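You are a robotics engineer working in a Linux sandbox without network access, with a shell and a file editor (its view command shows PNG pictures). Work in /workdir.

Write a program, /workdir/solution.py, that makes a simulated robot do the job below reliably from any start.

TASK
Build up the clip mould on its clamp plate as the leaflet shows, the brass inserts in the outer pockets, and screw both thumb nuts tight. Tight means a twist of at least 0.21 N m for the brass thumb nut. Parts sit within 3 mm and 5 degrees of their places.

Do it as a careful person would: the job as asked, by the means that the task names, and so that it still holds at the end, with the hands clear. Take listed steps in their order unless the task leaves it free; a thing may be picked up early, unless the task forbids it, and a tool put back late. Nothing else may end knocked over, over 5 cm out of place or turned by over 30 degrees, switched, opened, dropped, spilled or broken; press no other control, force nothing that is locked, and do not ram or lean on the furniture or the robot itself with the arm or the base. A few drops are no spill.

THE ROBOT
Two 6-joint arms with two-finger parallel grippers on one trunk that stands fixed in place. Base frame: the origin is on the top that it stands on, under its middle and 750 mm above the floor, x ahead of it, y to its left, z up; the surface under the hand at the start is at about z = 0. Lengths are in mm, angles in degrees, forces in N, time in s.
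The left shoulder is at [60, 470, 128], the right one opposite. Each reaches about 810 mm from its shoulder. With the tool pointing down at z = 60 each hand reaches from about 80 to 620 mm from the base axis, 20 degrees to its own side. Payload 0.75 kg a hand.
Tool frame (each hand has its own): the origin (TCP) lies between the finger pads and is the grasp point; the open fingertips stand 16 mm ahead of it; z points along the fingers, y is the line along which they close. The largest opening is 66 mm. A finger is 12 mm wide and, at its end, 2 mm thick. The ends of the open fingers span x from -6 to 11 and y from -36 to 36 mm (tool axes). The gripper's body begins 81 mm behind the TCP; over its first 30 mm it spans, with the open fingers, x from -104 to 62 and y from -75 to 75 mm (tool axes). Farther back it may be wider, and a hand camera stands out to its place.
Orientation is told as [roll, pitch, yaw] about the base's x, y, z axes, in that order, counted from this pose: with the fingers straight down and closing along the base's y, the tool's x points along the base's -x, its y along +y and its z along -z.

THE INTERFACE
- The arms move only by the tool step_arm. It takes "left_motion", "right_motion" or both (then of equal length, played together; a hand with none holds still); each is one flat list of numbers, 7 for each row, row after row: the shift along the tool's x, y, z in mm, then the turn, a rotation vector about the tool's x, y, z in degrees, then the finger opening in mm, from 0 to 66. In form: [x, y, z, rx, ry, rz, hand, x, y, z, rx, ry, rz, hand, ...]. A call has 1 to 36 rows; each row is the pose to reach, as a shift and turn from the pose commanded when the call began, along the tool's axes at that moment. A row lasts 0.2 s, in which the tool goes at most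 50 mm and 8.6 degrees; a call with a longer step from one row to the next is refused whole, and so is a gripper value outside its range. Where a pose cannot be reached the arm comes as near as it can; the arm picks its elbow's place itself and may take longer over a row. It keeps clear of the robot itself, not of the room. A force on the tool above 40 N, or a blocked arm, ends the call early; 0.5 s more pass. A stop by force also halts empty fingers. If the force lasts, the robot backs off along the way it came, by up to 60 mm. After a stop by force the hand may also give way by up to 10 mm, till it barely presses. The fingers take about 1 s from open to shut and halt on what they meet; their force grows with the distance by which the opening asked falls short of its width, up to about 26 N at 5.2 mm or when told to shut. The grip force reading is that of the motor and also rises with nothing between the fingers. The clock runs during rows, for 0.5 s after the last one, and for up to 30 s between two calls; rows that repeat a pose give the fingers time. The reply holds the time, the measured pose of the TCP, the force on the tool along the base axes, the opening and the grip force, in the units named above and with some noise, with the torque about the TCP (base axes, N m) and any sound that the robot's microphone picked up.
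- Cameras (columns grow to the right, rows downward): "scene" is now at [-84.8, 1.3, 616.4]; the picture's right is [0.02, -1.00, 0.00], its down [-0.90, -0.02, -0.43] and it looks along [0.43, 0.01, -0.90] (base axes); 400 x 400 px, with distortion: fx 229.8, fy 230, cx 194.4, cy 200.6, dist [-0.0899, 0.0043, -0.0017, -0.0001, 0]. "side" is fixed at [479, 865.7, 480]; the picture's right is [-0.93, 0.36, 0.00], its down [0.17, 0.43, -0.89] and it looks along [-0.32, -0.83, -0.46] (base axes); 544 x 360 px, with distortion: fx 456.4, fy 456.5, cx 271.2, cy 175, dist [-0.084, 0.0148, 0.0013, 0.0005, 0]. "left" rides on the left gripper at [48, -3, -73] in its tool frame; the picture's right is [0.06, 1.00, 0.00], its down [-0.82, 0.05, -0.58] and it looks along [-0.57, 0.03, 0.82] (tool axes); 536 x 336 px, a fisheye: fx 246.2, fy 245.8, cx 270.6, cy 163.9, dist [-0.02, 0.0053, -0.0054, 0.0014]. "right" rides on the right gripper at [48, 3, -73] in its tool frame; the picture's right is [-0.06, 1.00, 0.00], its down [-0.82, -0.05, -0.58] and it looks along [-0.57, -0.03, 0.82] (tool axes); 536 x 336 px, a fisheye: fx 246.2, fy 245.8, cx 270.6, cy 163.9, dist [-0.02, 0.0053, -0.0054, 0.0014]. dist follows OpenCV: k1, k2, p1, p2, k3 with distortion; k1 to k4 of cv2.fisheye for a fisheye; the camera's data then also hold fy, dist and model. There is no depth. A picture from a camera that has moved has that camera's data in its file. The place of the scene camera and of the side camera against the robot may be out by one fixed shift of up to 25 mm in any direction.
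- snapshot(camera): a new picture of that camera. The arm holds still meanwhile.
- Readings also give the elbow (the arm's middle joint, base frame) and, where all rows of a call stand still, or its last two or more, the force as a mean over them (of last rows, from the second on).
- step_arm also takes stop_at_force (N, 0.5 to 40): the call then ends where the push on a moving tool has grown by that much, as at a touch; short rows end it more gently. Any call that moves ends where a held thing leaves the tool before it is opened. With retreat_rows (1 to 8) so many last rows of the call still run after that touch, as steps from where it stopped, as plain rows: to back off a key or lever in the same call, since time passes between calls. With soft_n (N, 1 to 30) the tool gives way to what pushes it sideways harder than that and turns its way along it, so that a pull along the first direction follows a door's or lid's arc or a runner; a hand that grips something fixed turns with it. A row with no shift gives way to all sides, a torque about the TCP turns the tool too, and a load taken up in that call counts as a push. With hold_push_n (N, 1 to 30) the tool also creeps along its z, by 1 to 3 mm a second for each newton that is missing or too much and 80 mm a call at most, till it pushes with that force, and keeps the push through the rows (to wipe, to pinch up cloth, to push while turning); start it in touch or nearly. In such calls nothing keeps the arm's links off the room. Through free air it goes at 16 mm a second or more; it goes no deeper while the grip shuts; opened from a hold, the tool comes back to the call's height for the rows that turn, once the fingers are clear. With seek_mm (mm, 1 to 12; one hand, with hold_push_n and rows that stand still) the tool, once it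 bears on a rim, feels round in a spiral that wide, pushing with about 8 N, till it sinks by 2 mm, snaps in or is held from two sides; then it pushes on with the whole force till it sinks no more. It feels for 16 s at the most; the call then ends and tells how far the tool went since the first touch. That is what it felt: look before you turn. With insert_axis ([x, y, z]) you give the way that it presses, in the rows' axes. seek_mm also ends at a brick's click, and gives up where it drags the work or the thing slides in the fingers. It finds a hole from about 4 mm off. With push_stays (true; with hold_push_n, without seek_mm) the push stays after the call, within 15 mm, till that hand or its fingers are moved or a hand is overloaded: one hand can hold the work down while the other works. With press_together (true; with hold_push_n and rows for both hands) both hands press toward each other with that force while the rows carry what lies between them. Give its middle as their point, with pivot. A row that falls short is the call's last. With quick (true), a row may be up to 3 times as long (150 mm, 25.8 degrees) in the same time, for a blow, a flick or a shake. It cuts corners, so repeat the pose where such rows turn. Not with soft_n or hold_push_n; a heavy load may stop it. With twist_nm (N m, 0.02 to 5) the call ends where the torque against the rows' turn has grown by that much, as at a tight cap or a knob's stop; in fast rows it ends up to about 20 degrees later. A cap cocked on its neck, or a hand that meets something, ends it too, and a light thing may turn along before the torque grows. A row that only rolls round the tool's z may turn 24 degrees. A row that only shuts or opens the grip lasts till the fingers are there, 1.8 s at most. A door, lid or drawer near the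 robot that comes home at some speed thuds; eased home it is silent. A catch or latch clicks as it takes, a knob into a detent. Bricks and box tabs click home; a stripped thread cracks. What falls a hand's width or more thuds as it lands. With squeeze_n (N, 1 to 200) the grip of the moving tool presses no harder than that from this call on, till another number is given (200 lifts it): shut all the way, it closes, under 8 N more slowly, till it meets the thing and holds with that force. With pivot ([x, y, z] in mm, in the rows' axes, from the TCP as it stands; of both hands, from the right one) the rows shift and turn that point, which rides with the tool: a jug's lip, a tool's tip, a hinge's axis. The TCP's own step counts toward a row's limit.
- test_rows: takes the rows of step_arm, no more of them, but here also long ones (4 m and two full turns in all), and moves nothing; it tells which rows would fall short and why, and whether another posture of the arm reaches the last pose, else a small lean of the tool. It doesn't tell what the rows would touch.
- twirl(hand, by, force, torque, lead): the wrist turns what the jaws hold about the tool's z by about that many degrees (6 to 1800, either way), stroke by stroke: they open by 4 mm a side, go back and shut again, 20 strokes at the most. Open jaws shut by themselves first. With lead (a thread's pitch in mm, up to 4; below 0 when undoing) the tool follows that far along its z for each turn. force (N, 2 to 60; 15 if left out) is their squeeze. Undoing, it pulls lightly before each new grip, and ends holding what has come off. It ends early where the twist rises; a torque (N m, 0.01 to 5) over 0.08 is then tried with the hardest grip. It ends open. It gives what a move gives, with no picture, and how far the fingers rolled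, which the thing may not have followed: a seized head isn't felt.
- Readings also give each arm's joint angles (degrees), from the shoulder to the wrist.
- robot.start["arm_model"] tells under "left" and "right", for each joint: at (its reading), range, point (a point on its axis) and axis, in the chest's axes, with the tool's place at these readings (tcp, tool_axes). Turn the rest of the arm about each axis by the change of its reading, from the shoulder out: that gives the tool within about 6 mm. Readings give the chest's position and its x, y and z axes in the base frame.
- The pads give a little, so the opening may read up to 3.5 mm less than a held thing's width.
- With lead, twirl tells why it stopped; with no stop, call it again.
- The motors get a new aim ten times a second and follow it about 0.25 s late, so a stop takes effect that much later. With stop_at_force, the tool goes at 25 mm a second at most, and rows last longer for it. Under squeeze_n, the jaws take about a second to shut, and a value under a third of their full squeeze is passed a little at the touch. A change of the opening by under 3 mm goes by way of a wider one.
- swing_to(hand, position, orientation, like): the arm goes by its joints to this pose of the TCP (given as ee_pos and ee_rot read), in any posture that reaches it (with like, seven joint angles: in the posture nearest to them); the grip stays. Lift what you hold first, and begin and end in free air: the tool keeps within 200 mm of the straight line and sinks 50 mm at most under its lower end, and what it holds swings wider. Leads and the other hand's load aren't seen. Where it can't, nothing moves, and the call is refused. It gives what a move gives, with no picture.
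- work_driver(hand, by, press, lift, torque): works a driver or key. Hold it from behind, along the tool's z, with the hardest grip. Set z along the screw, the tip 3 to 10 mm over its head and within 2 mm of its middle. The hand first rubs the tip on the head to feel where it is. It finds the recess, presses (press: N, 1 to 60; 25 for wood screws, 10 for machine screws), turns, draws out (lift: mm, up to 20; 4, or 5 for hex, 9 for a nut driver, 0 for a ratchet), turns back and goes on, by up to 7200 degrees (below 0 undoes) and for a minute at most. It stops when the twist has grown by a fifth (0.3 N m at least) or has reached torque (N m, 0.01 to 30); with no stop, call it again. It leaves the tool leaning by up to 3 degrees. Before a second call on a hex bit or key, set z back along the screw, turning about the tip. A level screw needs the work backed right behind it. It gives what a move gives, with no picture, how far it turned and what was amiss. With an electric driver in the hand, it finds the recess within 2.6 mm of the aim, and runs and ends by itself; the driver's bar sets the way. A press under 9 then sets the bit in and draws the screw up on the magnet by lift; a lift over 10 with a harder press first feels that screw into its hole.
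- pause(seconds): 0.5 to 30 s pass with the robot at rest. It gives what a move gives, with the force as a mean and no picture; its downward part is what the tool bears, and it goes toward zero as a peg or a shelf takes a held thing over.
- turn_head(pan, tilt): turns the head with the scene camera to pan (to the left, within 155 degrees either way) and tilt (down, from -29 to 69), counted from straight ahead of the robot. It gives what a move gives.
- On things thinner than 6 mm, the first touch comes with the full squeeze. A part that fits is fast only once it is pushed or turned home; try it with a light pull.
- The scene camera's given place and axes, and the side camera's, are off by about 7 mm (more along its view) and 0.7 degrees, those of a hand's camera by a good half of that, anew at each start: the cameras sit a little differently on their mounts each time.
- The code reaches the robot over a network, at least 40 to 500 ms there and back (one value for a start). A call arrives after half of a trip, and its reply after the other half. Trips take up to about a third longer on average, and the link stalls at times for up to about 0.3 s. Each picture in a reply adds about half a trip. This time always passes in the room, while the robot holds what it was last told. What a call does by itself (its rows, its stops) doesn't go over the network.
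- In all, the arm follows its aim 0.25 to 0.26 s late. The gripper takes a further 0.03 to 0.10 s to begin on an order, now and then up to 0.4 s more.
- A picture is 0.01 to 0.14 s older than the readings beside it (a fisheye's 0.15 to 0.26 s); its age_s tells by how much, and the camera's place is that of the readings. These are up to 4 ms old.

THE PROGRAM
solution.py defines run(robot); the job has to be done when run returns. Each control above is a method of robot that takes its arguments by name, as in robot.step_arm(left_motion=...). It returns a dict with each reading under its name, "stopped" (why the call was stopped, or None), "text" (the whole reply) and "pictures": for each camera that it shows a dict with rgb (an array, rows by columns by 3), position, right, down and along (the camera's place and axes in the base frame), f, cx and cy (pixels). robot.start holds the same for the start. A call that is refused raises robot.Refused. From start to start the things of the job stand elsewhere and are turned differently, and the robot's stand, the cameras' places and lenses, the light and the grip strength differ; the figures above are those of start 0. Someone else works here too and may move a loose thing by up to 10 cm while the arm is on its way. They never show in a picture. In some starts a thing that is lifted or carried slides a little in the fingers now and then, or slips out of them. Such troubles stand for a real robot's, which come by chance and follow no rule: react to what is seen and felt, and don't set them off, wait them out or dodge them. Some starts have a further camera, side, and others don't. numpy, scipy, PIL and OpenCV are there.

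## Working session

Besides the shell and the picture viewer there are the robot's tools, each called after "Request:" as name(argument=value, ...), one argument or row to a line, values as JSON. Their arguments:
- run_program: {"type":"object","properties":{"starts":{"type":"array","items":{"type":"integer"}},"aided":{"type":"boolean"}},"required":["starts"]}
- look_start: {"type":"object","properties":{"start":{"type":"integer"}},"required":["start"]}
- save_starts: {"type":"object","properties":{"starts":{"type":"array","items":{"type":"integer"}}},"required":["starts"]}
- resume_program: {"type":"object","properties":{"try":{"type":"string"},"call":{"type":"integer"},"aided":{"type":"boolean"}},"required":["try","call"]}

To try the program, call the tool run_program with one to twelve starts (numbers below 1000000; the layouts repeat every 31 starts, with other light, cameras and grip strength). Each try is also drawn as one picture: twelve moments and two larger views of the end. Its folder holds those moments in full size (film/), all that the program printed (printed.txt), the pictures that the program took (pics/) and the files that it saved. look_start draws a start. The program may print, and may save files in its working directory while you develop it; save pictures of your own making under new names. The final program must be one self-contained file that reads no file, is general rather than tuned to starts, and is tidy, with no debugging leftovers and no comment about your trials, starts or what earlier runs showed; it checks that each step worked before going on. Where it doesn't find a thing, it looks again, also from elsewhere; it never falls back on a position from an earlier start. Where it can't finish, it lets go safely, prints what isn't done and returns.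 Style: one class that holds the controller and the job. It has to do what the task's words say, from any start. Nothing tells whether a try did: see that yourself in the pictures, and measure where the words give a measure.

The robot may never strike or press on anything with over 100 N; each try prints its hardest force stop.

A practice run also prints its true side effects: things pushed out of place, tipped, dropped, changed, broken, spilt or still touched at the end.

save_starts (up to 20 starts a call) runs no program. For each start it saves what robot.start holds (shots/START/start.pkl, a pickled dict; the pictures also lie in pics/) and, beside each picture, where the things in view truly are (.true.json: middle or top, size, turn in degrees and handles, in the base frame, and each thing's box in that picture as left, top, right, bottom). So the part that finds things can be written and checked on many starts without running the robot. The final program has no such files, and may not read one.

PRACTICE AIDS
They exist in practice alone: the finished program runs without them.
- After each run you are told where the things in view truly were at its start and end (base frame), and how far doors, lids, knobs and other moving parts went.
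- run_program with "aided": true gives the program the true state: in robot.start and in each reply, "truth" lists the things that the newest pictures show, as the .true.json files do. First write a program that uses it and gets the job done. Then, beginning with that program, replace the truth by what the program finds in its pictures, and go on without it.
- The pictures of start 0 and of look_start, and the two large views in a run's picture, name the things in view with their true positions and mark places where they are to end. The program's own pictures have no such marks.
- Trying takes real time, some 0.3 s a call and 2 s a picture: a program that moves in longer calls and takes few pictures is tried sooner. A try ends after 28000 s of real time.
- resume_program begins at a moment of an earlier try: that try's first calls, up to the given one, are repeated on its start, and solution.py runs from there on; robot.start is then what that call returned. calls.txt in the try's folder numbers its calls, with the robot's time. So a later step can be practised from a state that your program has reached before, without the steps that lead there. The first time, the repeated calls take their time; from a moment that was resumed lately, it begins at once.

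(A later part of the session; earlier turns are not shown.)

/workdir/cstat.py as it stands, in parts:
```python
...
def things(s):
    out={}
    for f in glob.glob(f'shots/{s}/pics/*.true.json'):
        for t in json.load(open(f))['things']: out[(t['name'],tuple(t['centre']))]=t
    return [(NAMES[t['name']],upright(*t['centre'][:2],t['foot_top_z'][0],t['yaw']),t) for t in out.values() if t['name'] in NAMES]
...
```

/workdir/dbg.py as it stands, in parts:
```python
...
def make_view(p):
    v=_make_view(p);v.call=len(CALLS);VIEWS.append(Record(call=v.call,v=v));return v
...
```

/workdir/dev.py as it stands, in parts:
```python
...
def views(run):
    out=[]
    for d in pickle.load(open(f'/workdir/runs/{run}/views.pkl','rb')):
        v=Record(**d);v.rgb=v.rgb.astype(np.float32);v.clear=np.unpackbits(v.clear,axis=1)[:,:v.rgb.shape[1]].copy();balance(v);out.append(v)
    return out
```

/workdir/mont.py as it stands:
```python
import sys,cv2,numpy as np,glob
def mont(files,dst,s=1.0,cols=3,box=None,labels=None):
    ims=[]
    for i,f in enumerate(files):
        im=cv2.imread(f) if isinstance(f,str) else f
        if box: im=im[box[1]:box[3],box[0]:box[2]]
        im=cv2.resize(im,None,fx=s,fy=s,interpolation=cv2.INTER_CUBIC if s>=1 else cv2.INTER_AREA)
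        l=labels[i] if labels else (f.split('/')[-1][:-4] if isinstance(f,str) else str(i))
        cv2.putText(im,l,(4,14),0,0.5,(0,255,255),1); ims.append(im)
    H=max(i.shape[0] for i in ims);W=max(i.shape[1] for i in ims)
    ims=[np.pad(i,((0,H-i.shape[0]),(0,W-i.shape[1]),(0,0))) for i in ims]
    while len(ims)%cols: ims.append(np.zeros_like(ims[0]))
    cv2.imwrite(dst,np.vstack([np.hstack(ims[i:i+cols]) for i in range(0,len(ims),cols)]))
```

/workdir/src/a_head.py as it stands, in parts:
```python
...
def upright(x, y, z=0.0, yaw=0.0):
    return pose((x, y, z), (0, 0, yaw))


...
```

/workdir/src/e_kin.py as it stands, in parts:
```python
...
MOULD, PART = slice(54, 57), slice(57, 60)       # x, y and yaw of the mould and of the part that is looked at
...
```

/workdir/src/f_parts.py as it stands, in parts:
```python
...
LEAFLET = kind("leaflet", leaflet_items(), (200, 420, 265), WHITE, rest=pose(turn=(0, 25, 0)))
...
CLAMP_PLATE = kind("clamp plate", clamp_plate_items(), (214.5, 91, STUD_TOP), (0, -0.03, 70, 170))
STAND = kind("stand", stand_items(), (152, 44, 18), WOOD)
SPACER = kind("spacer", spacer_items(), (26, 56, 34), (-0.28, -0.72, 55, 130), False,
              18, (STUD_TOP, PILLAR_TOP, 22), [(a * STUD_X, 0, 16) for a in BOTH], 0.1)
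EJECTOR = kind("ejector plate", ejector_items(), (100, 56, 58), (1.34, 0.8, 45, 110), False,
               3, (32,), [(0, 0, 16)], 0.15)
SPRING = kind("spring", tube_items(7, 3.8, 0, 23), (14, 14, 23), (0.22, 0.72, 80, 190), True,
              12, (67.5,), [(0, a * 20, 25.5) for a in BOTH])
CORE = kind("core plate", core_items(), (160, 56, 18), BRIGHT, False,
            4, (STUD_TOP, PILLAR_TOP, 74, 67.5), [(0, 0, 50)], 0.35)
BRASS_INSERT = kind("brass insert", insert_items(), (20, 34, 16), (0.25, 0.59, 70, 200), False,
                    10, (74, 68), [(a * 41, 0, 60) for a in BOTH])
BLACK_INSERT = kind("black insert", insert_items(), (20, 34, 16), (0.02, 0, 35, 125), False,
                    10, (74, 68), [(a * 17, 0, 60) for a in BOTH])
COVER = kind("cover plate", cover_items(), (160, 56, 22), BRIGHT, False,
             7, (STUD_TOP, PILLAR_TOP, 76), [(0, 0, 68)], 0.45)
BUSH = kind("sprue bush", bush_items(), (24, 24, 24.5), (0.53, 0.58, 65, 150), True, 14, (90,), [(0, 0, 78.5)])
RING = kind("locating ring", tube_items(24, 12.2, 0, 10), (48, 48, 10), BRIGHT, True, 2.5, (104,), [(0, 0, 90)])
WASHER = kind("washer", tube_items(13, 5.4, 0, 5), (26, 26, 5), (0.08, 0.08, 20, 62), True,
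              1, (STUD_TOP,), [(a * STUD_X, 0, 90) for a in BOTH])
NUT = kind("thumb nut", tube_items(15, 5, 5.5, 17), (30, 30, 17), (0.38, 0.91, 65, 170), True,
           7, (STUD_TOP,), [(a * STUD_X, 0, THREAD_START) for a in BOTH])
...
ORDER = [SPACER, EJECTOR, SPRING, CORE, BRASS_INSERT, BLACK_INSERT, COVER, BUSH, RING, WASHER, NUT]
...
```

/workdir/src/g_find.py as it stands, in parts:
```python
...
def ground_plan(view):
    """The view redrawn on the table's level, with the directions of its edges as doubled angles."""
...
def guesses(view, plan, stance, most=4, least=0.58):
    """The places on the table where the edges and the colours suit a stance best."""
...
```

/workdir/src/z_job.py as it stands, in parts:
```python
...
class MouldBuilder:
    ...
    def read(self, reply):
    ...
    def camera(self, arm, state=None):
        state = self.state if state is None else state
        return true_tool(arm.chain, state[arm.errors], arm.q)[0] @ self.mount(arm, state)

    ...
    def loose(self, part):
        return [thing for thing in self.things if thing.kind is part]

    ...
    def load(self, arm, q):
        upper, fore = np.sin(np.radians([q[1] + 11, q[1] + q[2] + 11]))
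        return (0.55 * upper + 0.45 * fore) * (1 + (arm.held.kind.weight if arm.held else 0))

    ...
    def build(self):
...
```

Request:
run_program(
  starts=[0,4,11],
)

```text
start 0: the program crashed; ended at 0 s after 0 calls; force stops 0; side effects: none; picture: runs/020_start0/film.png
truly, at the start (base frame, mm): blue spacer block middle [246.0, 312.0, 17.0], turned 83.0 degrees; yellow return spring middle [374.0, 81.0, 12.0], turned 87.0 degrees; thick black washer middle [442.0, -217.0, 16.0], turned -94.0 degrees; blue spacer block middle [117.0, 246.0, 17.0], turned 73.0 degrees; yellow return spring middle [192.0, 393.0, 12.0], turned -96.0 degrees; thick black washer middle [436.0, -320.0, 16.0], turned -94.0 degrees; red ejector plate middle [129.0, 45.0, 29.0], turned 103.0 degrees; pocketed core plate middle [368.0, 326.0, 9.0], turned -86.0 degrees; brass core insert middle [181.0, -133.0, 8.0], turned -84.0 degrees; black core insert middle [308.0, -179.0, 8.0], turned -106.0 degrees; black core insert middle [266.0, -273.0, 8.0], turned -105.0 degrees; brass core insert middle [290.0, -225.0, 8.0], turned -70.0 degrees; cavity cover plate middle [402.0, -75.0, 11.0], turned -166.0 degrees; copper sprue bush middle [108.0, -202.0, 12.0], turned -5.0 degrees; steel locating ring middle [450.0, -414.0, 5.0], turned 18.0 degrees; brass thumb nut middle [344.0, -357.0, 9.0], turned -36.0 degrees
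truly, at the end (base frame, mm): blue spacer block middle [246.0, 312.0, 17.0], turned 83.0 degrees; yellow return spring middle [374.0, 81.0, 12.0], turned 87.0 degrees; thick black washer middle [442.0, -217.0, 16.0], turned -94.0 degrees; blue spacer block middle [117.0, 246.0, 17.0], turned 73.0 degrees; yellow return spring middle [192.0, 393.0, 12.0], turned -96.0 degrees; thick black washer middle [436.0, -320.0, 16.0], turned -94.0 degrees; red ejector plate middle [129.0, 45.0, 29.0], turned 103.0 degrees; pocketed core plate middle [368.0, 326.0, 9.0], turned -86.0 degrees; brass core insert middle [181.0, -133.0, 8.0], turned -84.0 degrees; black core insert middle [308.0, -179.0, 8.0], turned -106.0 degrees; black core insert middle [266.0, -273.0, 8.0], turned -105.0 degrees; brass core insert middle [290.0, -225.0, 8.0], turned -70.0 degrees; cavity cover plate middle [402.0, -75.0, 11.0], turned -166.0 degrees; copper sprue bush middle [108.0, -202.0, 12.0], turned -5.0 degrees; steel locating ring middle [450.0, -414.0, 5.0], turned 18.0 degrees; brass thumb nut middle [344.0, -357.0, 9.0], turned -36.0 degrees
Traceback (most recent call last):
  File "solution.py", line 1737, in run
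    b=MouldBuilder(Spy(robot))
  File "solution.py", line 879, in __init__
    found = locate(view, finger_model(arm.opening), inverse(view.T) @ arm.T_read, (4, 4, 4, 0.25, 0.25, 0.25))
                         ~~~~~~~~~~~~^^^^^^^^^^^^^
  File "solution.py", line 428, in finger_model
    return model(items)
  File "solution.py", line 219, in model
    corners = np.vstack(boxes + [[(x - r, y - r, low), (x + r, y + r, high)] for x, y, r, low, high, _ in posts])
ValueError: need at least one array to concatenate

start 4: the program crashed; ended at 0 s after 0 calls; force stops 0; side effects: none; picture: runs/020_start4/film.png
truly, at the start (base frame, mm): blue spacer block middle [373.0, 251.0, 17.0], turned -54.0 degrees; yellow return spring middle [211.0, 283.0, 12.0], turned -171.0 degrees; thick black washer middle [494.0, -135.0, 16.0], turned -108.0 degrees; blue spacer block middle [-1.0, 208.0, 17.0], turned 53.0 degrees; yellow return spring middle [446.0, 400.0, 12.0], turned 114.0 degrees; thick black washer middle [462.0, -234.0, 16.0], turned -108.0 degrees; red ejector plate middle [137.0, 82.0, 29.0], turned -174.0 degrees; pocketed core plate middle [322.0, 455.0, 9.0], turned 76.0 degrees; brass core insert middle [146.0, -57.0, 8.0], turned -49.0 degrees; black core insert middle [402.0, 13.0, 8.0], turned -117.0 degrees; black core insert middle [60.0, -138.0, 8.0], turned -12.0 degrees; brass core insert middle [212.0, -90.0, 8.0], turned -66.0 degrees; cavity cover plate middle [417.0, 118.0, 11.0], turned 147.0 degrees; copper sprue bush middle [282.0, -131.0, 12.0], turned 173.0 degrees; steel locating ring middle [412.0, -50.0, 5.0], turned -24.0 degrees; brass thumb nut middle [351.0, -282.0, 9.0], turned -73.0 degrees
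truly, at the end (base frame, mm): blue spacer block middle [373.0, 251.0, 17.0], turned -54.0 degrees; yellow return spring middle [211.0, 283.0, 12.0], turned -171.0 degrees; thick black washer middle [494.0, -135.0, 16.0], turned -108.0 degrees; blue spacer block middle [-1.0, 208.0, 17.0], turned 53.0 degrees; yellow return spring middle [446.0, 400.0, 12.0], turned 114.0 degrees; thick black washer middle [462.0, -234.0, 16.0], turned -108.0 degrees; red ejector plate middle [137.0, 82.0, 29.0], turned -174.0 degrees; pocketed core plate middle [322.0, 455.0, 9.0], turned 76.0 degrees; brass core insert middle [146.0, -57.0, 8.0], turned -49.0 degrees; black core insert middle [402.0, 13.0, 8.0], turned -117.0 degrees; black core insert middle [60.0, -138.0, 8.0], turned -12.0 degrees; brass core insert middle [212.0, -90.0, 8.0], turned -66.0 degrees; cavity cover plate middle [417.0, 118.0, 11.0], turned 147.0 degrees; copper sprue bush middle [282.0, -131.0, 12.0], turned 173.0 degrees; steel locating ring middle [412.0, -50.0, 5.0], turned -24.0 degrees; brass thumb nut middle [351.0, -282.0, 9.0], turned -73.0 degrees
Traceback (most recent call last):
  File "solution.py", line 1737, in run
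    b=MouldBuilder(Spy(robot))
  File "solution.py", line 879, in __init__
    found = locate(view, finger_model(arm.opening), inverse(view.T) @ arm.T_read, (4, 4, 4, 0.25, 0.25, 0.25))
                         ~~~~~~~~~~~~^^^^^^^^^^^^^
  File "solution.py", line 428, in finger_model
    return model(items)
  File "solution.py", line 219, in model
    corners = np.vstack(boxes + [[(x - r, y - r, low), (x + r, y + r, high)] for x, y, r, low, high, _ in posts])
ValueError: need at least one array to concatenate

start 11: the program crashed; ended at 0 s after 0 calls; force stops 0; side effects: none; picture: runs/020_start11/film.png
truly, at the start (base frame, mm): blue spacer block middle [232.0, 411.0, 17.0], turned 82.0 degrees; yellow return spring middle [383.0, 602.0, 12.0], turned -66.0 degrees; thick black washer middle [467.0, -35.0, 16.0], turned -91.0 degrees; blue spacer block middle [311.0, 408.0, 17.0], turned -54.0 degrees; yellow return spring middle [228.0, 587.0, 12.0], turned -24.0 degrees; thick black washer middle [465.0, -139.0, 16.0], turned -91.0 degrees; red ejector plate middle [172.0, 146.0, 29.0], turned 103.0 degrees; pocketed core plate middle [422.0, 337.0, 9.0], turned -89.0 degrees; brass core insert middle [195.0, 20.0, 8.0], turned -82.0 degrees; black core insert middle [266.0, -17.0, 8.0], turned -115.0 degrees; black core insert middle [168.0, -152.0, 8.0], turned 146.0 degrees; brass core insert middle [238.0, -125.0, 8.0], turned -9.0 degrees; cavity cover plate middle [439.0, 153.0, 11.0], turned 67.0 degrees; copper sprue bush middle [187.0, -43.0, 12.0], turned -12.0 degrees; steel locating ring middle [56.0, 136.0, 5.0], turned -79.0 degrees; brass thumb nut middle [392.0, -45.0, 9.0], turned -118.0 degrees
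truly, at the end (base frame, mm): blue spacer block middle [232.0, 411.0, 17.0], turned 82.0 degrees; yellow return spring middle [383.0, 602.0, 12.0], turned -66.0 degrees; thick black washer middle [467.0, -35.0, 16.0], turned -91.0 degrees; blue spacer block middle [311.0, 408.0, 17.0], turned -54.0 degrees; yellow return spring middle [228.0, 587.0, 12.0], turned -24.0 degrees; thick black washer middle [465.0, -139.0, 16.0], turned -91.0 degrees; red ejector plate middle [172.0, 146.0, 29.0], turned 103.0 degrees; pocketed core plate middle [422.0, 337.0, 9.0], turned -89.0 degrees; brass core insert middle [195.0, 20.0, 8.0], turned -82.0 degrees; black core insert middle [266.0, -17.0, 8.0], turned -115.0 degrees; black core insert middle [168.0, -152.0, 8.0], turned 146.0 degrees; brass core insert middle [238.0, -125.0, 8.0], turned -9.0 degrees; cavity cover plate middle [439.0, 153.0, 11.0], turned 67.0 degrees; copper sprue bush middle [187.0, -43.0, 12.0], turned -12.0 degrees; steel locating ring middle [56.0, 136.0, 5.0], turned -79.0 degrees; brass thumb nut middle [392.0, -45.0, 9.0], turned -118.0 degrees
Traceback (most recent call last):
  File "solution.py", line 1737, in run
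    b=MouldBuilder(Spy(robot))
  File "solution.py", line 879, in __init__
    found = locate(view, finger_model(arm.opening), inverse(view.T) @ arm.T_read, (4, 4, 4, 0.25, 0.25, 0.25))
                         ~~~~~~~~~~~~^^^^^^^^^^^^^
  File "solution.py", line 428, in finger_model
    return model(items)
  File "solution.py", line 219, in model
    corners = np.vstack(boxes + [[(x - r, y - r, low), (x + r, y + r, high)] for x, y, r, low, high, _ in posts])
ValueError: need at least one array to concatenate
```

```bash
cd /workdir; for s in 0 4 11; do echo "== $s"; grep -v "  fit" runs/020_start$s/dbg.txt | cut -c1-150 | grep -E "MISHAP|END|STOP|NOTE|=====|relay|travel" | tail -30; done
```

```text
== 0
== 4
== 11
```

```bash
cd /workdir && python - <<'E'
def sub(p,a,b):
    s=open(p).read(); assert s.count(a)==1,(p,a,s.count(a)); open(p,'w').write(s.replace(a,b))
sub('src/c_fit.py',"""    corners = np.vstack(boxes + [[(x - r, y - r, low), (x + r, y + r, high)] for x, y, r, low, high, _ in posts])
""","""    corners = np.vstack(boxes + [[(x - r, y - r, low), (x + r, y + r, high)] for x, y, r, low, high, _ in posts]
                        or edges)[:, :3]
""")
E
cat > mock.py <<'E'
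"""offline control-flow and planning check with ideal motion and sight"""
import sys,glob,json,pickle,os,time,traceback
os.environ['OMP_NUM_THREADS']='1'
exec(compile(''.join(open(f).read() for f in sorted(glob.glob('/workdir/src/[a-z]_*.py'))),'all','exec'),globals())
cv2.setNumThreads(1);np.set_printoptions(precision=1,suppress=True,linewidth=170,legacy='1.25')
LOG=[]
def say(*a): LOG.append(' '.join(map(str,a)))
def checkpoint(*a,**k): pass
NAMES={'blue spacer block':SPACER,'yellow return spring':SPRING,'thick black washer':WASHER,'brass core insert':BRASS_INSERT,'black core insert':BLACK_INSERT,'red ejector plate':EJECTOR,'pocketed core plate':CORE,'cavity cover plate':COVER,'copper sprue bush':BUSH,'steel locating ring':RING,'brass thumb nut':NUT}
class Rob:
    class Refused(Exception): pass
    def __init__(s,st): s.start=st
    def turn_head(s,**k): pass
    def snapshot(s,camera): return s.start
_locate=locate
def locate(view,shape,prior,doubt,others=()):
    if view.fisheye and getattr(view,'fake',0): return Record(T=prior,share=.9,count=99,rms=.3,cov=np.eye(6)*.01,stray=0)
    return _locate(view,shape,prior,doubt,others)
_verify=verify
def verify(view,*a,**k): return Record(face=1,shown=1) if getattr(view,'fake',0) else _verify(view,*a,**k)
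class M(MouldBuilder):
    n=0;looks=0;least=99
    def band(s,arm,q): return np.zeros(6),np.zeros(6)
    def learn_friction(s,*a): pass
    def play_rows(s,arm,motion,**o):
        s.n+=1;arm.q=arm.aim.copy();arm.opening=max(arm.jaws,getattr(s,'w',0)-1.5)
        assert len(motion)<=36
        if (arm.q<arm.chain.limits[:,0]).any() or (arm.q>arm.chain.limits[:,1]).any(): say('LIMIT',arm.name,arm.q)
        s.reply={arm.name+'_ft_torque':[0,0,.4]}
    def look(s,arm): s.looks+=1;return Record(T=s.camera(arm),fisheye=True,fake=1)
    def take_in(s,*a): pass
    def plan(s,*a): p=MouldBuilder.plan(s,*a);s.w=p.grip.width;return p
    def screw_down(s,x): s.w=30;MouldBuilder.screw_down(s,x)
def one(s):
    LOG.clear();t0=time.time()
    st=pickle.load(open(f'/workdir/shots/{s}/start.pkl','rb'));b=M(Rob(st));out={}
    for f in glob.glob(f'/workdir/shots/{s}/pics/*.true.json'):
        for t in json.load(open(f))['things']: out[(t['name'],tuple(t['centre']))]=t
    for t in out.values():
        k=NAMES.get(t['name'])
        if k: b.things.append(Record(kind=k,stance=k.stances[1 if k is WASHER or t['tilt'] else 0],T=upright(*t['centre'][:2],0,t['yaw']),distance=400,misses=[]))
    w=[t.T[:2,3] for t in b.loose(WASHER)]
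    if len(w)==2: b.things.append(Record(kind=STAND,stance=STAND.stances[0],T=upright(*np.mean(w,0),0,np.degrees(np.arctan2(*(w[0]-w[1])[::-1]))),distance=400,misses=[]))
    for k in ORDER:
        while len(b.loose(k))<len(k.seats): b.things.append(Record(kind=k,stance=k.stances[0],T=upright(230,-390+50*len(b.things)-850,0,0),distance=400,misses=[]))
    fm=b.find_mould
    def find_mould():
        fm();b.leaflets=[(LEAFLET.stances[0].shape,upright(b.state[54]+245,b.state[55]-25))]
    b.find_mould=find_mould
    try: b.build();r='ok'
    except Exception as e: r=traceback.format_exc()[-500:]
    open(f'/workdir/v/mock{s}.txt','w').write('\n'.join(LOG))
    odd=[l for l in LOG if any(k in l for k in ('LIMIT','MISHAP')) or l.startswith('plan') and (float(l.split('cost ')[1].split()[0])>8.5 or 'lean 0' not in l)]
    return f"{s} {r} mould {b.state[MOULD][:2].round()} calls {b.n} looks {b.looks} relays {sum(l.startswith('relay') for l in LOG)} {time.time()-t0:.0f}s"+''.join('\n     '+l[:120] for l in list(dict.fromkeys(odd))[:5])
if __name__=='__main__':
    from multiprocessing import Pool
    with Pool(2) as p:
        for r in p.imap(one,[int(x) for x in sys.argv[1:]] or range(31)): print(r,flush=True)
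E
python mock.py 0 11
```

```text
0 ok mould [278.  -2.] calls 372 looks 153 relays 3 32s
11 ok mould [274. 202.] calls 412 looks 165 relays 6 40s
     plan washer right [467. -35.] cost 9.9 w 26.0 lean 12 turn 300 (66.0, 0, 90) up True
```

```bash
cd /workdir && grep -E "^(plan|held|relay|travel)" v/mock11.txt | uniq | cut -c1-130 | head -60
```

```text
plan spacer left [232. 411.] cost 0.0 w 26.0 lean 0 turn 180 (66.0, 0, 16) up True
held [-0.   3.6 34.   0.  -0.  90. ] seating 0.1 turn 180 best 0.1 left
plan spacer left [311. 408.] cost 0.1 w 56.0 lean 0 turn 0 (-66.0, 0, 16) up True
held [ 3.6  0.  34.  -0.  -0.   0. ] seating 0.1 turn 180 best 0.1 left
plan ejector plate left [172. 146.] cost 0.0 w 56.0 lean 0 turn 180 (0, 0, 16) up True
held [ 7.6  0.  19.   0.  -0.   0. ] seating 3.6 turn 180 best 4.2 left
plan spring left [228. 587.] cost 0.0 w 14.0 lean 0 turn 60 (0, -20, 25.5) up True
held [ 3.6  0.  28.   0.  -0.  -0. ] seating 2.1 turn 270 best 2.3 left
plan spring left [383. 602.] cost 0.0 w 14.0 lean 0 turn 90 (0, 20, 25.5) up True
held [ 3.6  0.  28.   0.  -0.   0. ] seating 2.4 turn 90 best 2.5 left
plan core plate left [422. 337.] cost 0.2 w 56.0 lean 0 turn 0 (0, 0, 50) up True
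held [ 3.6  0.  20.  -0.  -0.   0. ] seating 0.4 turn 180 best 0.5 left
plan brass insert left [195.  20.] cost 0.0 w 34.0 lean 0 turn 0 (-41, 0, 60) up True
held [ 3.6  0.  26.   0.  -0.  -0. ] seating 4.8 turn 180 best 5.4 left
plan brass insert right [ 238. -125.] cost 5.1 w 20.0 lean 0 turn 0 (41, 0, 60) up True
held [ 0.   3.6 26.   0.  -0.  90. ] seating inf turn 0 best 5.5 left
relay (0.9875507429192905, 200, 20, 330)
plan brass insert left [200.  20.] cost 0.1 w 34.0 lean 0 turn 0 (41, 0, 60) up True
held [ 3.6  0.  26.   0.  -0.   0. ] seating 4.8 turn 180 best 5.5 left
plan black insert left [266. -17.] cost 0.2 w 34.0 lean 0 turn 0 (-17, 0, 60) up True
held [ 3.6  0.  26.  -0.  -0.  -0. ] seating 4.8 turn 180 best 5.5 left
plan black insert right [ 168. -152.] cost 5.1 w 20.0 lean 0 turn 180 (17, 0, 60) up True
held [ 0.   3.6 26.   0.  -0.  90. ] seating inf turn 0 best 5.5 left
relay (0.9315600485823482, 280, 0, 330)
plan black insert left [280.  -0.] cost 0.1 w 34.0 lean 0 turn 0 (17, 0, 60) up True
held [ 3.6  0.  26.   0.  -0.  -0. ] seating 4.8 turn 180 best 5.5 left
plan cover plate left [439. 153.] cost 0.2 w 56.0 lean 0 turn 180 (0, 0, 68) up True
held [ 3.6  0.  23.   0.  -0.   0. ] seating 0.2 turn 180 best 0.3 left
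plan sprue bush left [187. -43.] cost 0.0 w 24.0 lean 0 turn 300 (0, 0, 78.5) up True
held [ 3.6  0.  30.   0.  -0.  -0. ] seating 4.1 turn 210 best 4.7 left
plan locating ring left [ 56. 136.] cost 0.0 w 48.0 lean 0 turn 0 (0, 0, 90) up True
held [ 3.6  0.  18.5  0.  -0.   0. ] seating 4.1 turn 210 best 4.7 left
plan washer right [ 465. -139.] cost 5.1 w 26.0 lean 0 turn 90 (-66.0, 0, 90) up True
held [ 3.6 -0.  17.  -0.  -0.  -0. ] seating inf turn 0 best 6.8 left
relay (0.86462828020434, 140, -40, 90)
plan washer left [140. -40.] cost 0.0 w 26.0 lean 0 turn 180 (-66.0, 0, 90) up True
held [ 3.6  0.  17.   0.  -0.   0. ] seating 6.0 turn 210 best 6.8 left
plan washer right [467. -35.] cost 9.9 w 26.0 lean 12 turn 300 (66.0, 0, 90) up True
held [ 5.9 -0.  16.  -0.  12.   0. ] seating inf turn 0 best 6.8 left
relay (3.873537628604819, 160, -40, 90)
plan washer left [160. -40.] cost 0.0 w 26.0 lean 0 turn 180 (66.0, 0, 90) up True
held [ 3.6  0.  17.   0.  -0.   0. ] seating 6.1 turn 240 best 6.8 left
plan thumb nut right [ 230. -390.] cost 5.0 w 30.0 lean 0 turn 30 (-66.0, 0, 104.5) up True
held [ 3.6 -0.  23.  -0.  -0.  -0. ] seating inf turn 0 best 0.0 left
relay (0.8484988859209398, 120, -20, 90)
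plan thumb nut left [120. -20.] cost 0.0 w 30.0 lean 0 turn 180 (-66.0, 0, 104.5) up True
held [ 3.6 -0.  23.  -0.  -0.  -0. ] seating 0.0 turn 210 best 0.0 left
plan thumb nut right [392. -45.] cost 5.0 w 30.0 lean 0 turn 180 (66.0, 0, 104.5) up True
held [ 3.6 -0.  23.   0.  -0.   0. ] seating inf turn 0 best 0.0 left
relay (0.8797575450924117, 160, 0, 90)
plan thumb nut left [160.  -0.] cost 0.0 w 30.0 lean 0 turn 180 (66.0, 0, 104.5) up True
held [ 3.6  0.  23.   0.  -0.   0. ] seating 0.0 turn 240 best 0.0 left
```

```bash
cd /workdir && timeout 570 python mock.py 1 2 3 4 5 6 7 8 9 10 12 13 14 15 16 17 18 19 20 21 22 23 24 25 26 27 28 29 30 | cut -c1-140
```

```text
1 ok mould [278.   3.] calls 361 looks 149 relays 2 28s
2 ok mould [282.  -8.] calls 362 looks 149 relays 2 29s
3 ok mould [287. -43.] calls 353 looks 149 relays 2 26s
4 ok mould [280. 102.] calls 396 looks 161 relays 5 40s
5 ok mould [264. -51.] calls 359 looks 149 relays 2 32s
6 Traceback (most recent call last):
  File "/workdir/mock.py", line 50, in one
    try: b.build();r='ok'
         ~~~~~~~^^
  File "all", line 1677, in build
  File "all", line 1683, in assemble
  File "all", line 1610, in add
RuntimeError: a place is out of reach
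 mould [214. -48.] calls 118 looks 48 relays 1 20s
     plan spring left [ 76. -15.] cost 4.2 w 14.0 lean 12 turn 150 (0, 20, 25.5) up True
     plan spring left [508. 148.] cost 25.3 w 14.0 lean 45 turn 330 (0, -20, 25.5) up True
     MISHAP RuntimeError('a place is out of reach')
7 Traceback (most recent call last):
  File "/workdir/mock.py", line 50, in one
    try: b.build();r='ok'
         ~~~~~~~^^
  File "all", line 1677, in build
  File "all", line 1683, in assemble
  File "all", line 1610, in add
RuntimeError: there is no room to set it down
 mould [293.   1.] calls 207 looks 90 relays 1 29s
     plan sprue bush right [195.  -9.] cost 28.6 w 24.0 lean 45 turn 0 (0, 0, 78.5) up False
     MISHAP RuntimeError('there is no room to set it down')
8 ok mould [219.  50.] calls 374 looks 153 relays 3 42s
9 ok mould [279. -44.] calls 356 looks 149 relays 2 35s
     plan spacer right [475. -37.] cost 9.1 w 56.0 lean 12 turn 180 (66.0, 0, 16) up True
10 ok mould [268.  97.] calls 382 looks 157 relays 4 44s
12 ok mould [271.   8.] calls 376 looks 153 relays 3 37s
     plan locating ring right [ 602. -254.] cost 16.9 w 48.0 lean 45 turn 60 (0, 0, 90) up True
13 ok mould [214.   3.] calls 371 looks 153 relays 3 46s
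14 ok mould [278.  53.] calls 399 looks 161 relays 5 45s
     plan spacer left [611. 283.] cost 16.0 w 26.0 lean 25 turn 0 (-66.0, 0, 16) up True
15 Traceback (most recent call last):
  File "/workdir/mock.py", line 50, in one
    try: b.build();r='ok'
         ~~~~~~~^^
  File "all", line 1677, in build
  File "all", line 1683, in assemble
  File "all", line 1610, in add
RuntimeError: a place is out of reach
 mould [220. -48.] calls 116 looks 48 relays 1 17s
     MISHAP RuntimeError('a place is out of reach')
16 ok mould [279.  -7.] calls 361 looks 149 relays 2 33s
17 ok mould [272. 202.] calls 382 looks 157 relays 4 38s
     plan washer right [461. -33.] cost 9.7 w 26.0 lean 12 turn 120 (66.0, 0, 90) up True
18 ok mould [216.  10.] calls 358 looks 149 relays 2 39s
     plan sprue bush right [  94. -355.] cost 9.4 w 24.0 lean 12 turn 30 (0, 0, 78.5) up True
19 ok mould [274.  99.] calls 405 looks 165 relays 6 51s
20 ok mould [276. -52.] calls 355 looks 149 relays 2 32s
21 Traceback (most recent call last):
  File "/workdir/mock.py", line 50, in one
    try: b.build();r='ok'
         ~~~~~~~^^
  File "all", line 1677, in build
  File "all", line 1683, in assemble
  File "all", line 1610, in add
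RuntimeError: a place is out of reach
 mould [225.  52.] calls 175 looks 79 relays 0 18s
     MISHAP RuntimeError('a place is out of reach')
22 ok mould [225.   1.] calls 356 looks 149 relays 2 35s
23 Traceback (most recent call last):
  File "/workdir/mock.py", line 50, in one
    try: b.build();r='ok'
         ~~~~~~~^^
  File "all", line 1677, in build
  File "all", line 1683, in assemble
  File "all", line 1610, in add
RuntimeError: a place is out of reach
 mould [219. -42.] calls 114 looks 48 relays 1 17s
     MISHAP RuntimeError('a place is out of reach')
24 ok mould [273.   1.] calls 373 looks 153 relays 3 33s
25 ok mould [267. 107.] calls 395 looks 161 relays 5 41s
26 ok mould [282.  -2.] calls 375 looks 153 relays 3 34s
27 ok mould [275. -11.] calls 383 looks 157 relays 4 38s
28 ok mould [274.  10.] calls 359 looks 149 relays 2 29s
29 ok mould [267.  60.] calls 411 looks 165 relays 6 45s
30 ok mould [ 286. -572.] calls 410 looks 161 relays 5 33s
```

```bash
cd /workdir && for s in 6 7 15 21; do grep -E "^(plan|held|relay|travel|MISH)" v/mock$s.txt | uniq | cut -c1-130 | grep -m1 -B3 MISH; done; cat > t1.py <<'E'
from dev import *
plate=CLAMP_PLATE.stances[0]
for s in (30,11,17):
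    v=make_view(pickle.load(open(f'shots/{s}/start.pkl','rb'))['pictures']['scene']) if s==30 else views(f'019_start{s}')[2]
    for T in guesses(v,ground_plan(v),plate,least=.45):
        r=verify(v,plate,T);print(s,r.T[:2,3],f'{r.share:.2f} m {r.merit:.0f} f {r.face:.2f} g {r.ground:.2f} sh {r.shown:.2f}')
E
python t1.py
```

```text
held [ 3.6  0.  28.  -0.  -0.  -0. ] seating 2.2 turn 270 best 2.3 right
plan core plate left [346. 286.] cost 3.4 w 56.0 lean 0 turn 180 (0, 0, 50) up True
held [ 3.6  0.  20.   0.  -0.  -0. ] seating 3.4 turn 0 best 0.4 right
MISHAP RuntimeError('a place is out of reach')
held [ 3.6 -0.  23.   0.   0.  -0. ] seating 1.5 turn 0 best 1.6 left
plan sprue bush right [195.  -9.] cost 28.6 w 24.0 lean 45 turn 0 (0, 0, 78.5) up False
held [ -8.4  -0.   25.8  -0.  -58.5  -0. ] seating inf turn 0 best 5.4 left
MISHAP RuntimeError('there is no room to set it down')
held [ 3.6  0.  28.   0.  -0.   0. ] seating 3.2 turn 90 best 2.5 right
plan core plate left [495. 266.] cost 3.4 w 56.0 lean 0 turn 180 (0, 0, 50) up True
held [ 3.6  0.  20.   0.  -0.   0. ] seating 3.6 turn 0 best 0.4 right
MISHAP RuntimeError('a place is out of reach')
held [ 3.6 -0.  26.  -0.  -0.  -0. ] seating 9.3 turn 180 best 5.4 left
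plan cover plate right [368. -38.] cost 4.2 w 56.0 lean 0 turn 0 (0, 0, 68) up True
held [ 3.6 -0.  23.  -0.  -0.  -0. ] seating 4.3 turn 180 best 0.3 left
MISHAP RuntimeError('a place is out of reach')
30 [266.63  10.63] 0.54 m 20 f 0.91 g 0.91 sh 1.00
30 [266.18 -45.39] 0.26 m -131 f 0.94 g 0.94 sh 1.00
30 [477.75 101.06] 0.35 m -76 f 0.79 g 0.58 sh 1.00
30 [ 286.44 -572.32] 0.55 m 26 f 0.24 g 0.99 sh 1.00
11 [271.06 206.58] 0.61 m 59 f 0.88 g 0.90 sh 1.00
11 [ 430.2  -491.54] 0.23 m -137 f 0.88 g 0.70 sh 1.00
11 [270.78 266.19] 0.23 m -145 f 0.92 g 0.93 sh 1.00
11 [366.48 258.57] 0.32 m -93 f 0.88 g 0.88 sh 1.00
17 [272.82 202.12] 0.86 m 192 f 0.83 g 0.84 sh 1.00
17 [ 419.98 -484.3 ] 0.28 m -111 f 0.91 g 0.70 sh 1.00
17 [475.81 234.62] 0.38 m -61 f 0.76 g 0.67 sh 1.00
17 [ 193.3  -548.66] 0.34 m -83 f 0.85 g 0.76 sh 1.00
```

```bash
cd /workdir && ls && wc -l src/*.py && cat mk.sh exp.py dbg.py
```

```text
cstat.py
dbg.py
det.pkl
dev.py
exp.py
exp2.py
jl.py
mk.sh
mock.py
mont.py
old
ov.py
pics
plot.py
runs
shots
sid.py
sid2.py
solution.py
src
start0
t1.py
t2.py
t3.py
t_det.py
t_mould.py
up.py
v
   74 src/a_head.py
   80 src/b_cam.py
  254 src/c_fit.py
   51 src/d_hand.py
   74 src/e_kin.py
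  161 src/f_parts.py
  152 src/g_find.py
  843 src/z_job.py
 1689 total
#!/bin/sh
cat src/[a-z]_*.py dbg.py ${1:-exp.py} > solution.py
def run(robot):
    b=MouldBuilder(Spy(robot))
    try: b.build(); print('done')
    except (RuntimeError,LookupError) as t: print('trouble',t,{k:len(v) for k,v in b.open_seats.items() if v}); say('END',repr(t))
    finally: dump()


# ======== development aids ========
import pickle, time
np.set_printoptions(precision=2, suppress=True, linewidth=200)
LOGF = open('dbg.txt', 'w'); FITS = []; CALLS = []
T0 = time.time()
def say(*a): print(f'[{len(CALLS)} {time.time()-T0:.0f}s]', *a, file=LOGF, flush=True)
class Spy:
    def __init__(s, r): s.r = r; s.start = r.start; s.Refused = r.Refused
    def __getattr__(s, n):
        def f(**kw):
            rep = getattr(s.r, n)(**kw); CALLS.append((n, kw, {k: v for k, v in rep.items() if k != 'pictures'}))
            if rep.get('stopped'): say('STOPPED', n, rep['stopped'])
            for k in rep:
                if 'reach' in k or 'sound' in k or 'hear' in k: say('NOTE', k, rep[k])
            return rep
        return f
_locate = locate
def locate(view, shape, start, doubt, others=()):
    r = _locate(view, shape, start, doubt, others)
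    o = outline(view, shape, r.T, others)
    FITS.append((len(CALLS), o.pixels.astype(np.float32), o.weight.astype(np.float32), r.T.copy(), r.share))
    say('  fit', len(shape.edges), 'moved', twist(inverse(start) @ r.T).round(1), f'share {r.share:.2f} n {r.count:.0f} rms {r.rms:.2f} stray {r.stray:.1f}')
    return r
def dump(): pickle.dump((CALLS, FITS), open('log.pkl', 'wb')); dump_views()
def truth(rep, name): return [t for t in rep['truth'] if name in t['name']]
class _P(pickle.Pickler):
    def persistent_id(s, o):
        for i, k in enumerate(ORDER + [STAND]):
            if o is k: return (i, -1)
            for j, t in enumerate(k.stances):
                if o is t: return (i, j)
class _U(pickle.Unpickler):
    def persistent_load(s, p):
        k = (ORDER + [STAND])[p[0]]
        return k if p[1] < 0 else k.stances[p[1]]
def checkpoint(b, name, **extra):
    _P(open(f'cp_{name}.pkl', 'wb')).dump((len(CALLS), {k: v for k, v in b.__dict__.items() if k not in ('robot', 'reply')}, extra)); say('CHECKPOINT', name)
def restore(robot, path):
    n, d, extra = _U(open(path, 'rb')).load(); b = MouldBuilder.__new__(MouldBuilder); b.__dict__.update(d); b.robot = Spy(robot)
    return b, extra
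VIEWS=[]
_make_view=make_view
def make_view(p):
    v=_make_view(p);v.call=len(CALLS);VIEWS.append(Record(call=v.call,v=v));return v
def dump_views(): pickle.dump([dict(call=v.call,T=v.T,f=v.f,c=v.c,k=v.k,fisheye=v.fisheye,clear=np.packbits(v.clear,axis=1)) for v in [x.v for x in VIEWS]],open('views.pkl','wb'))
```

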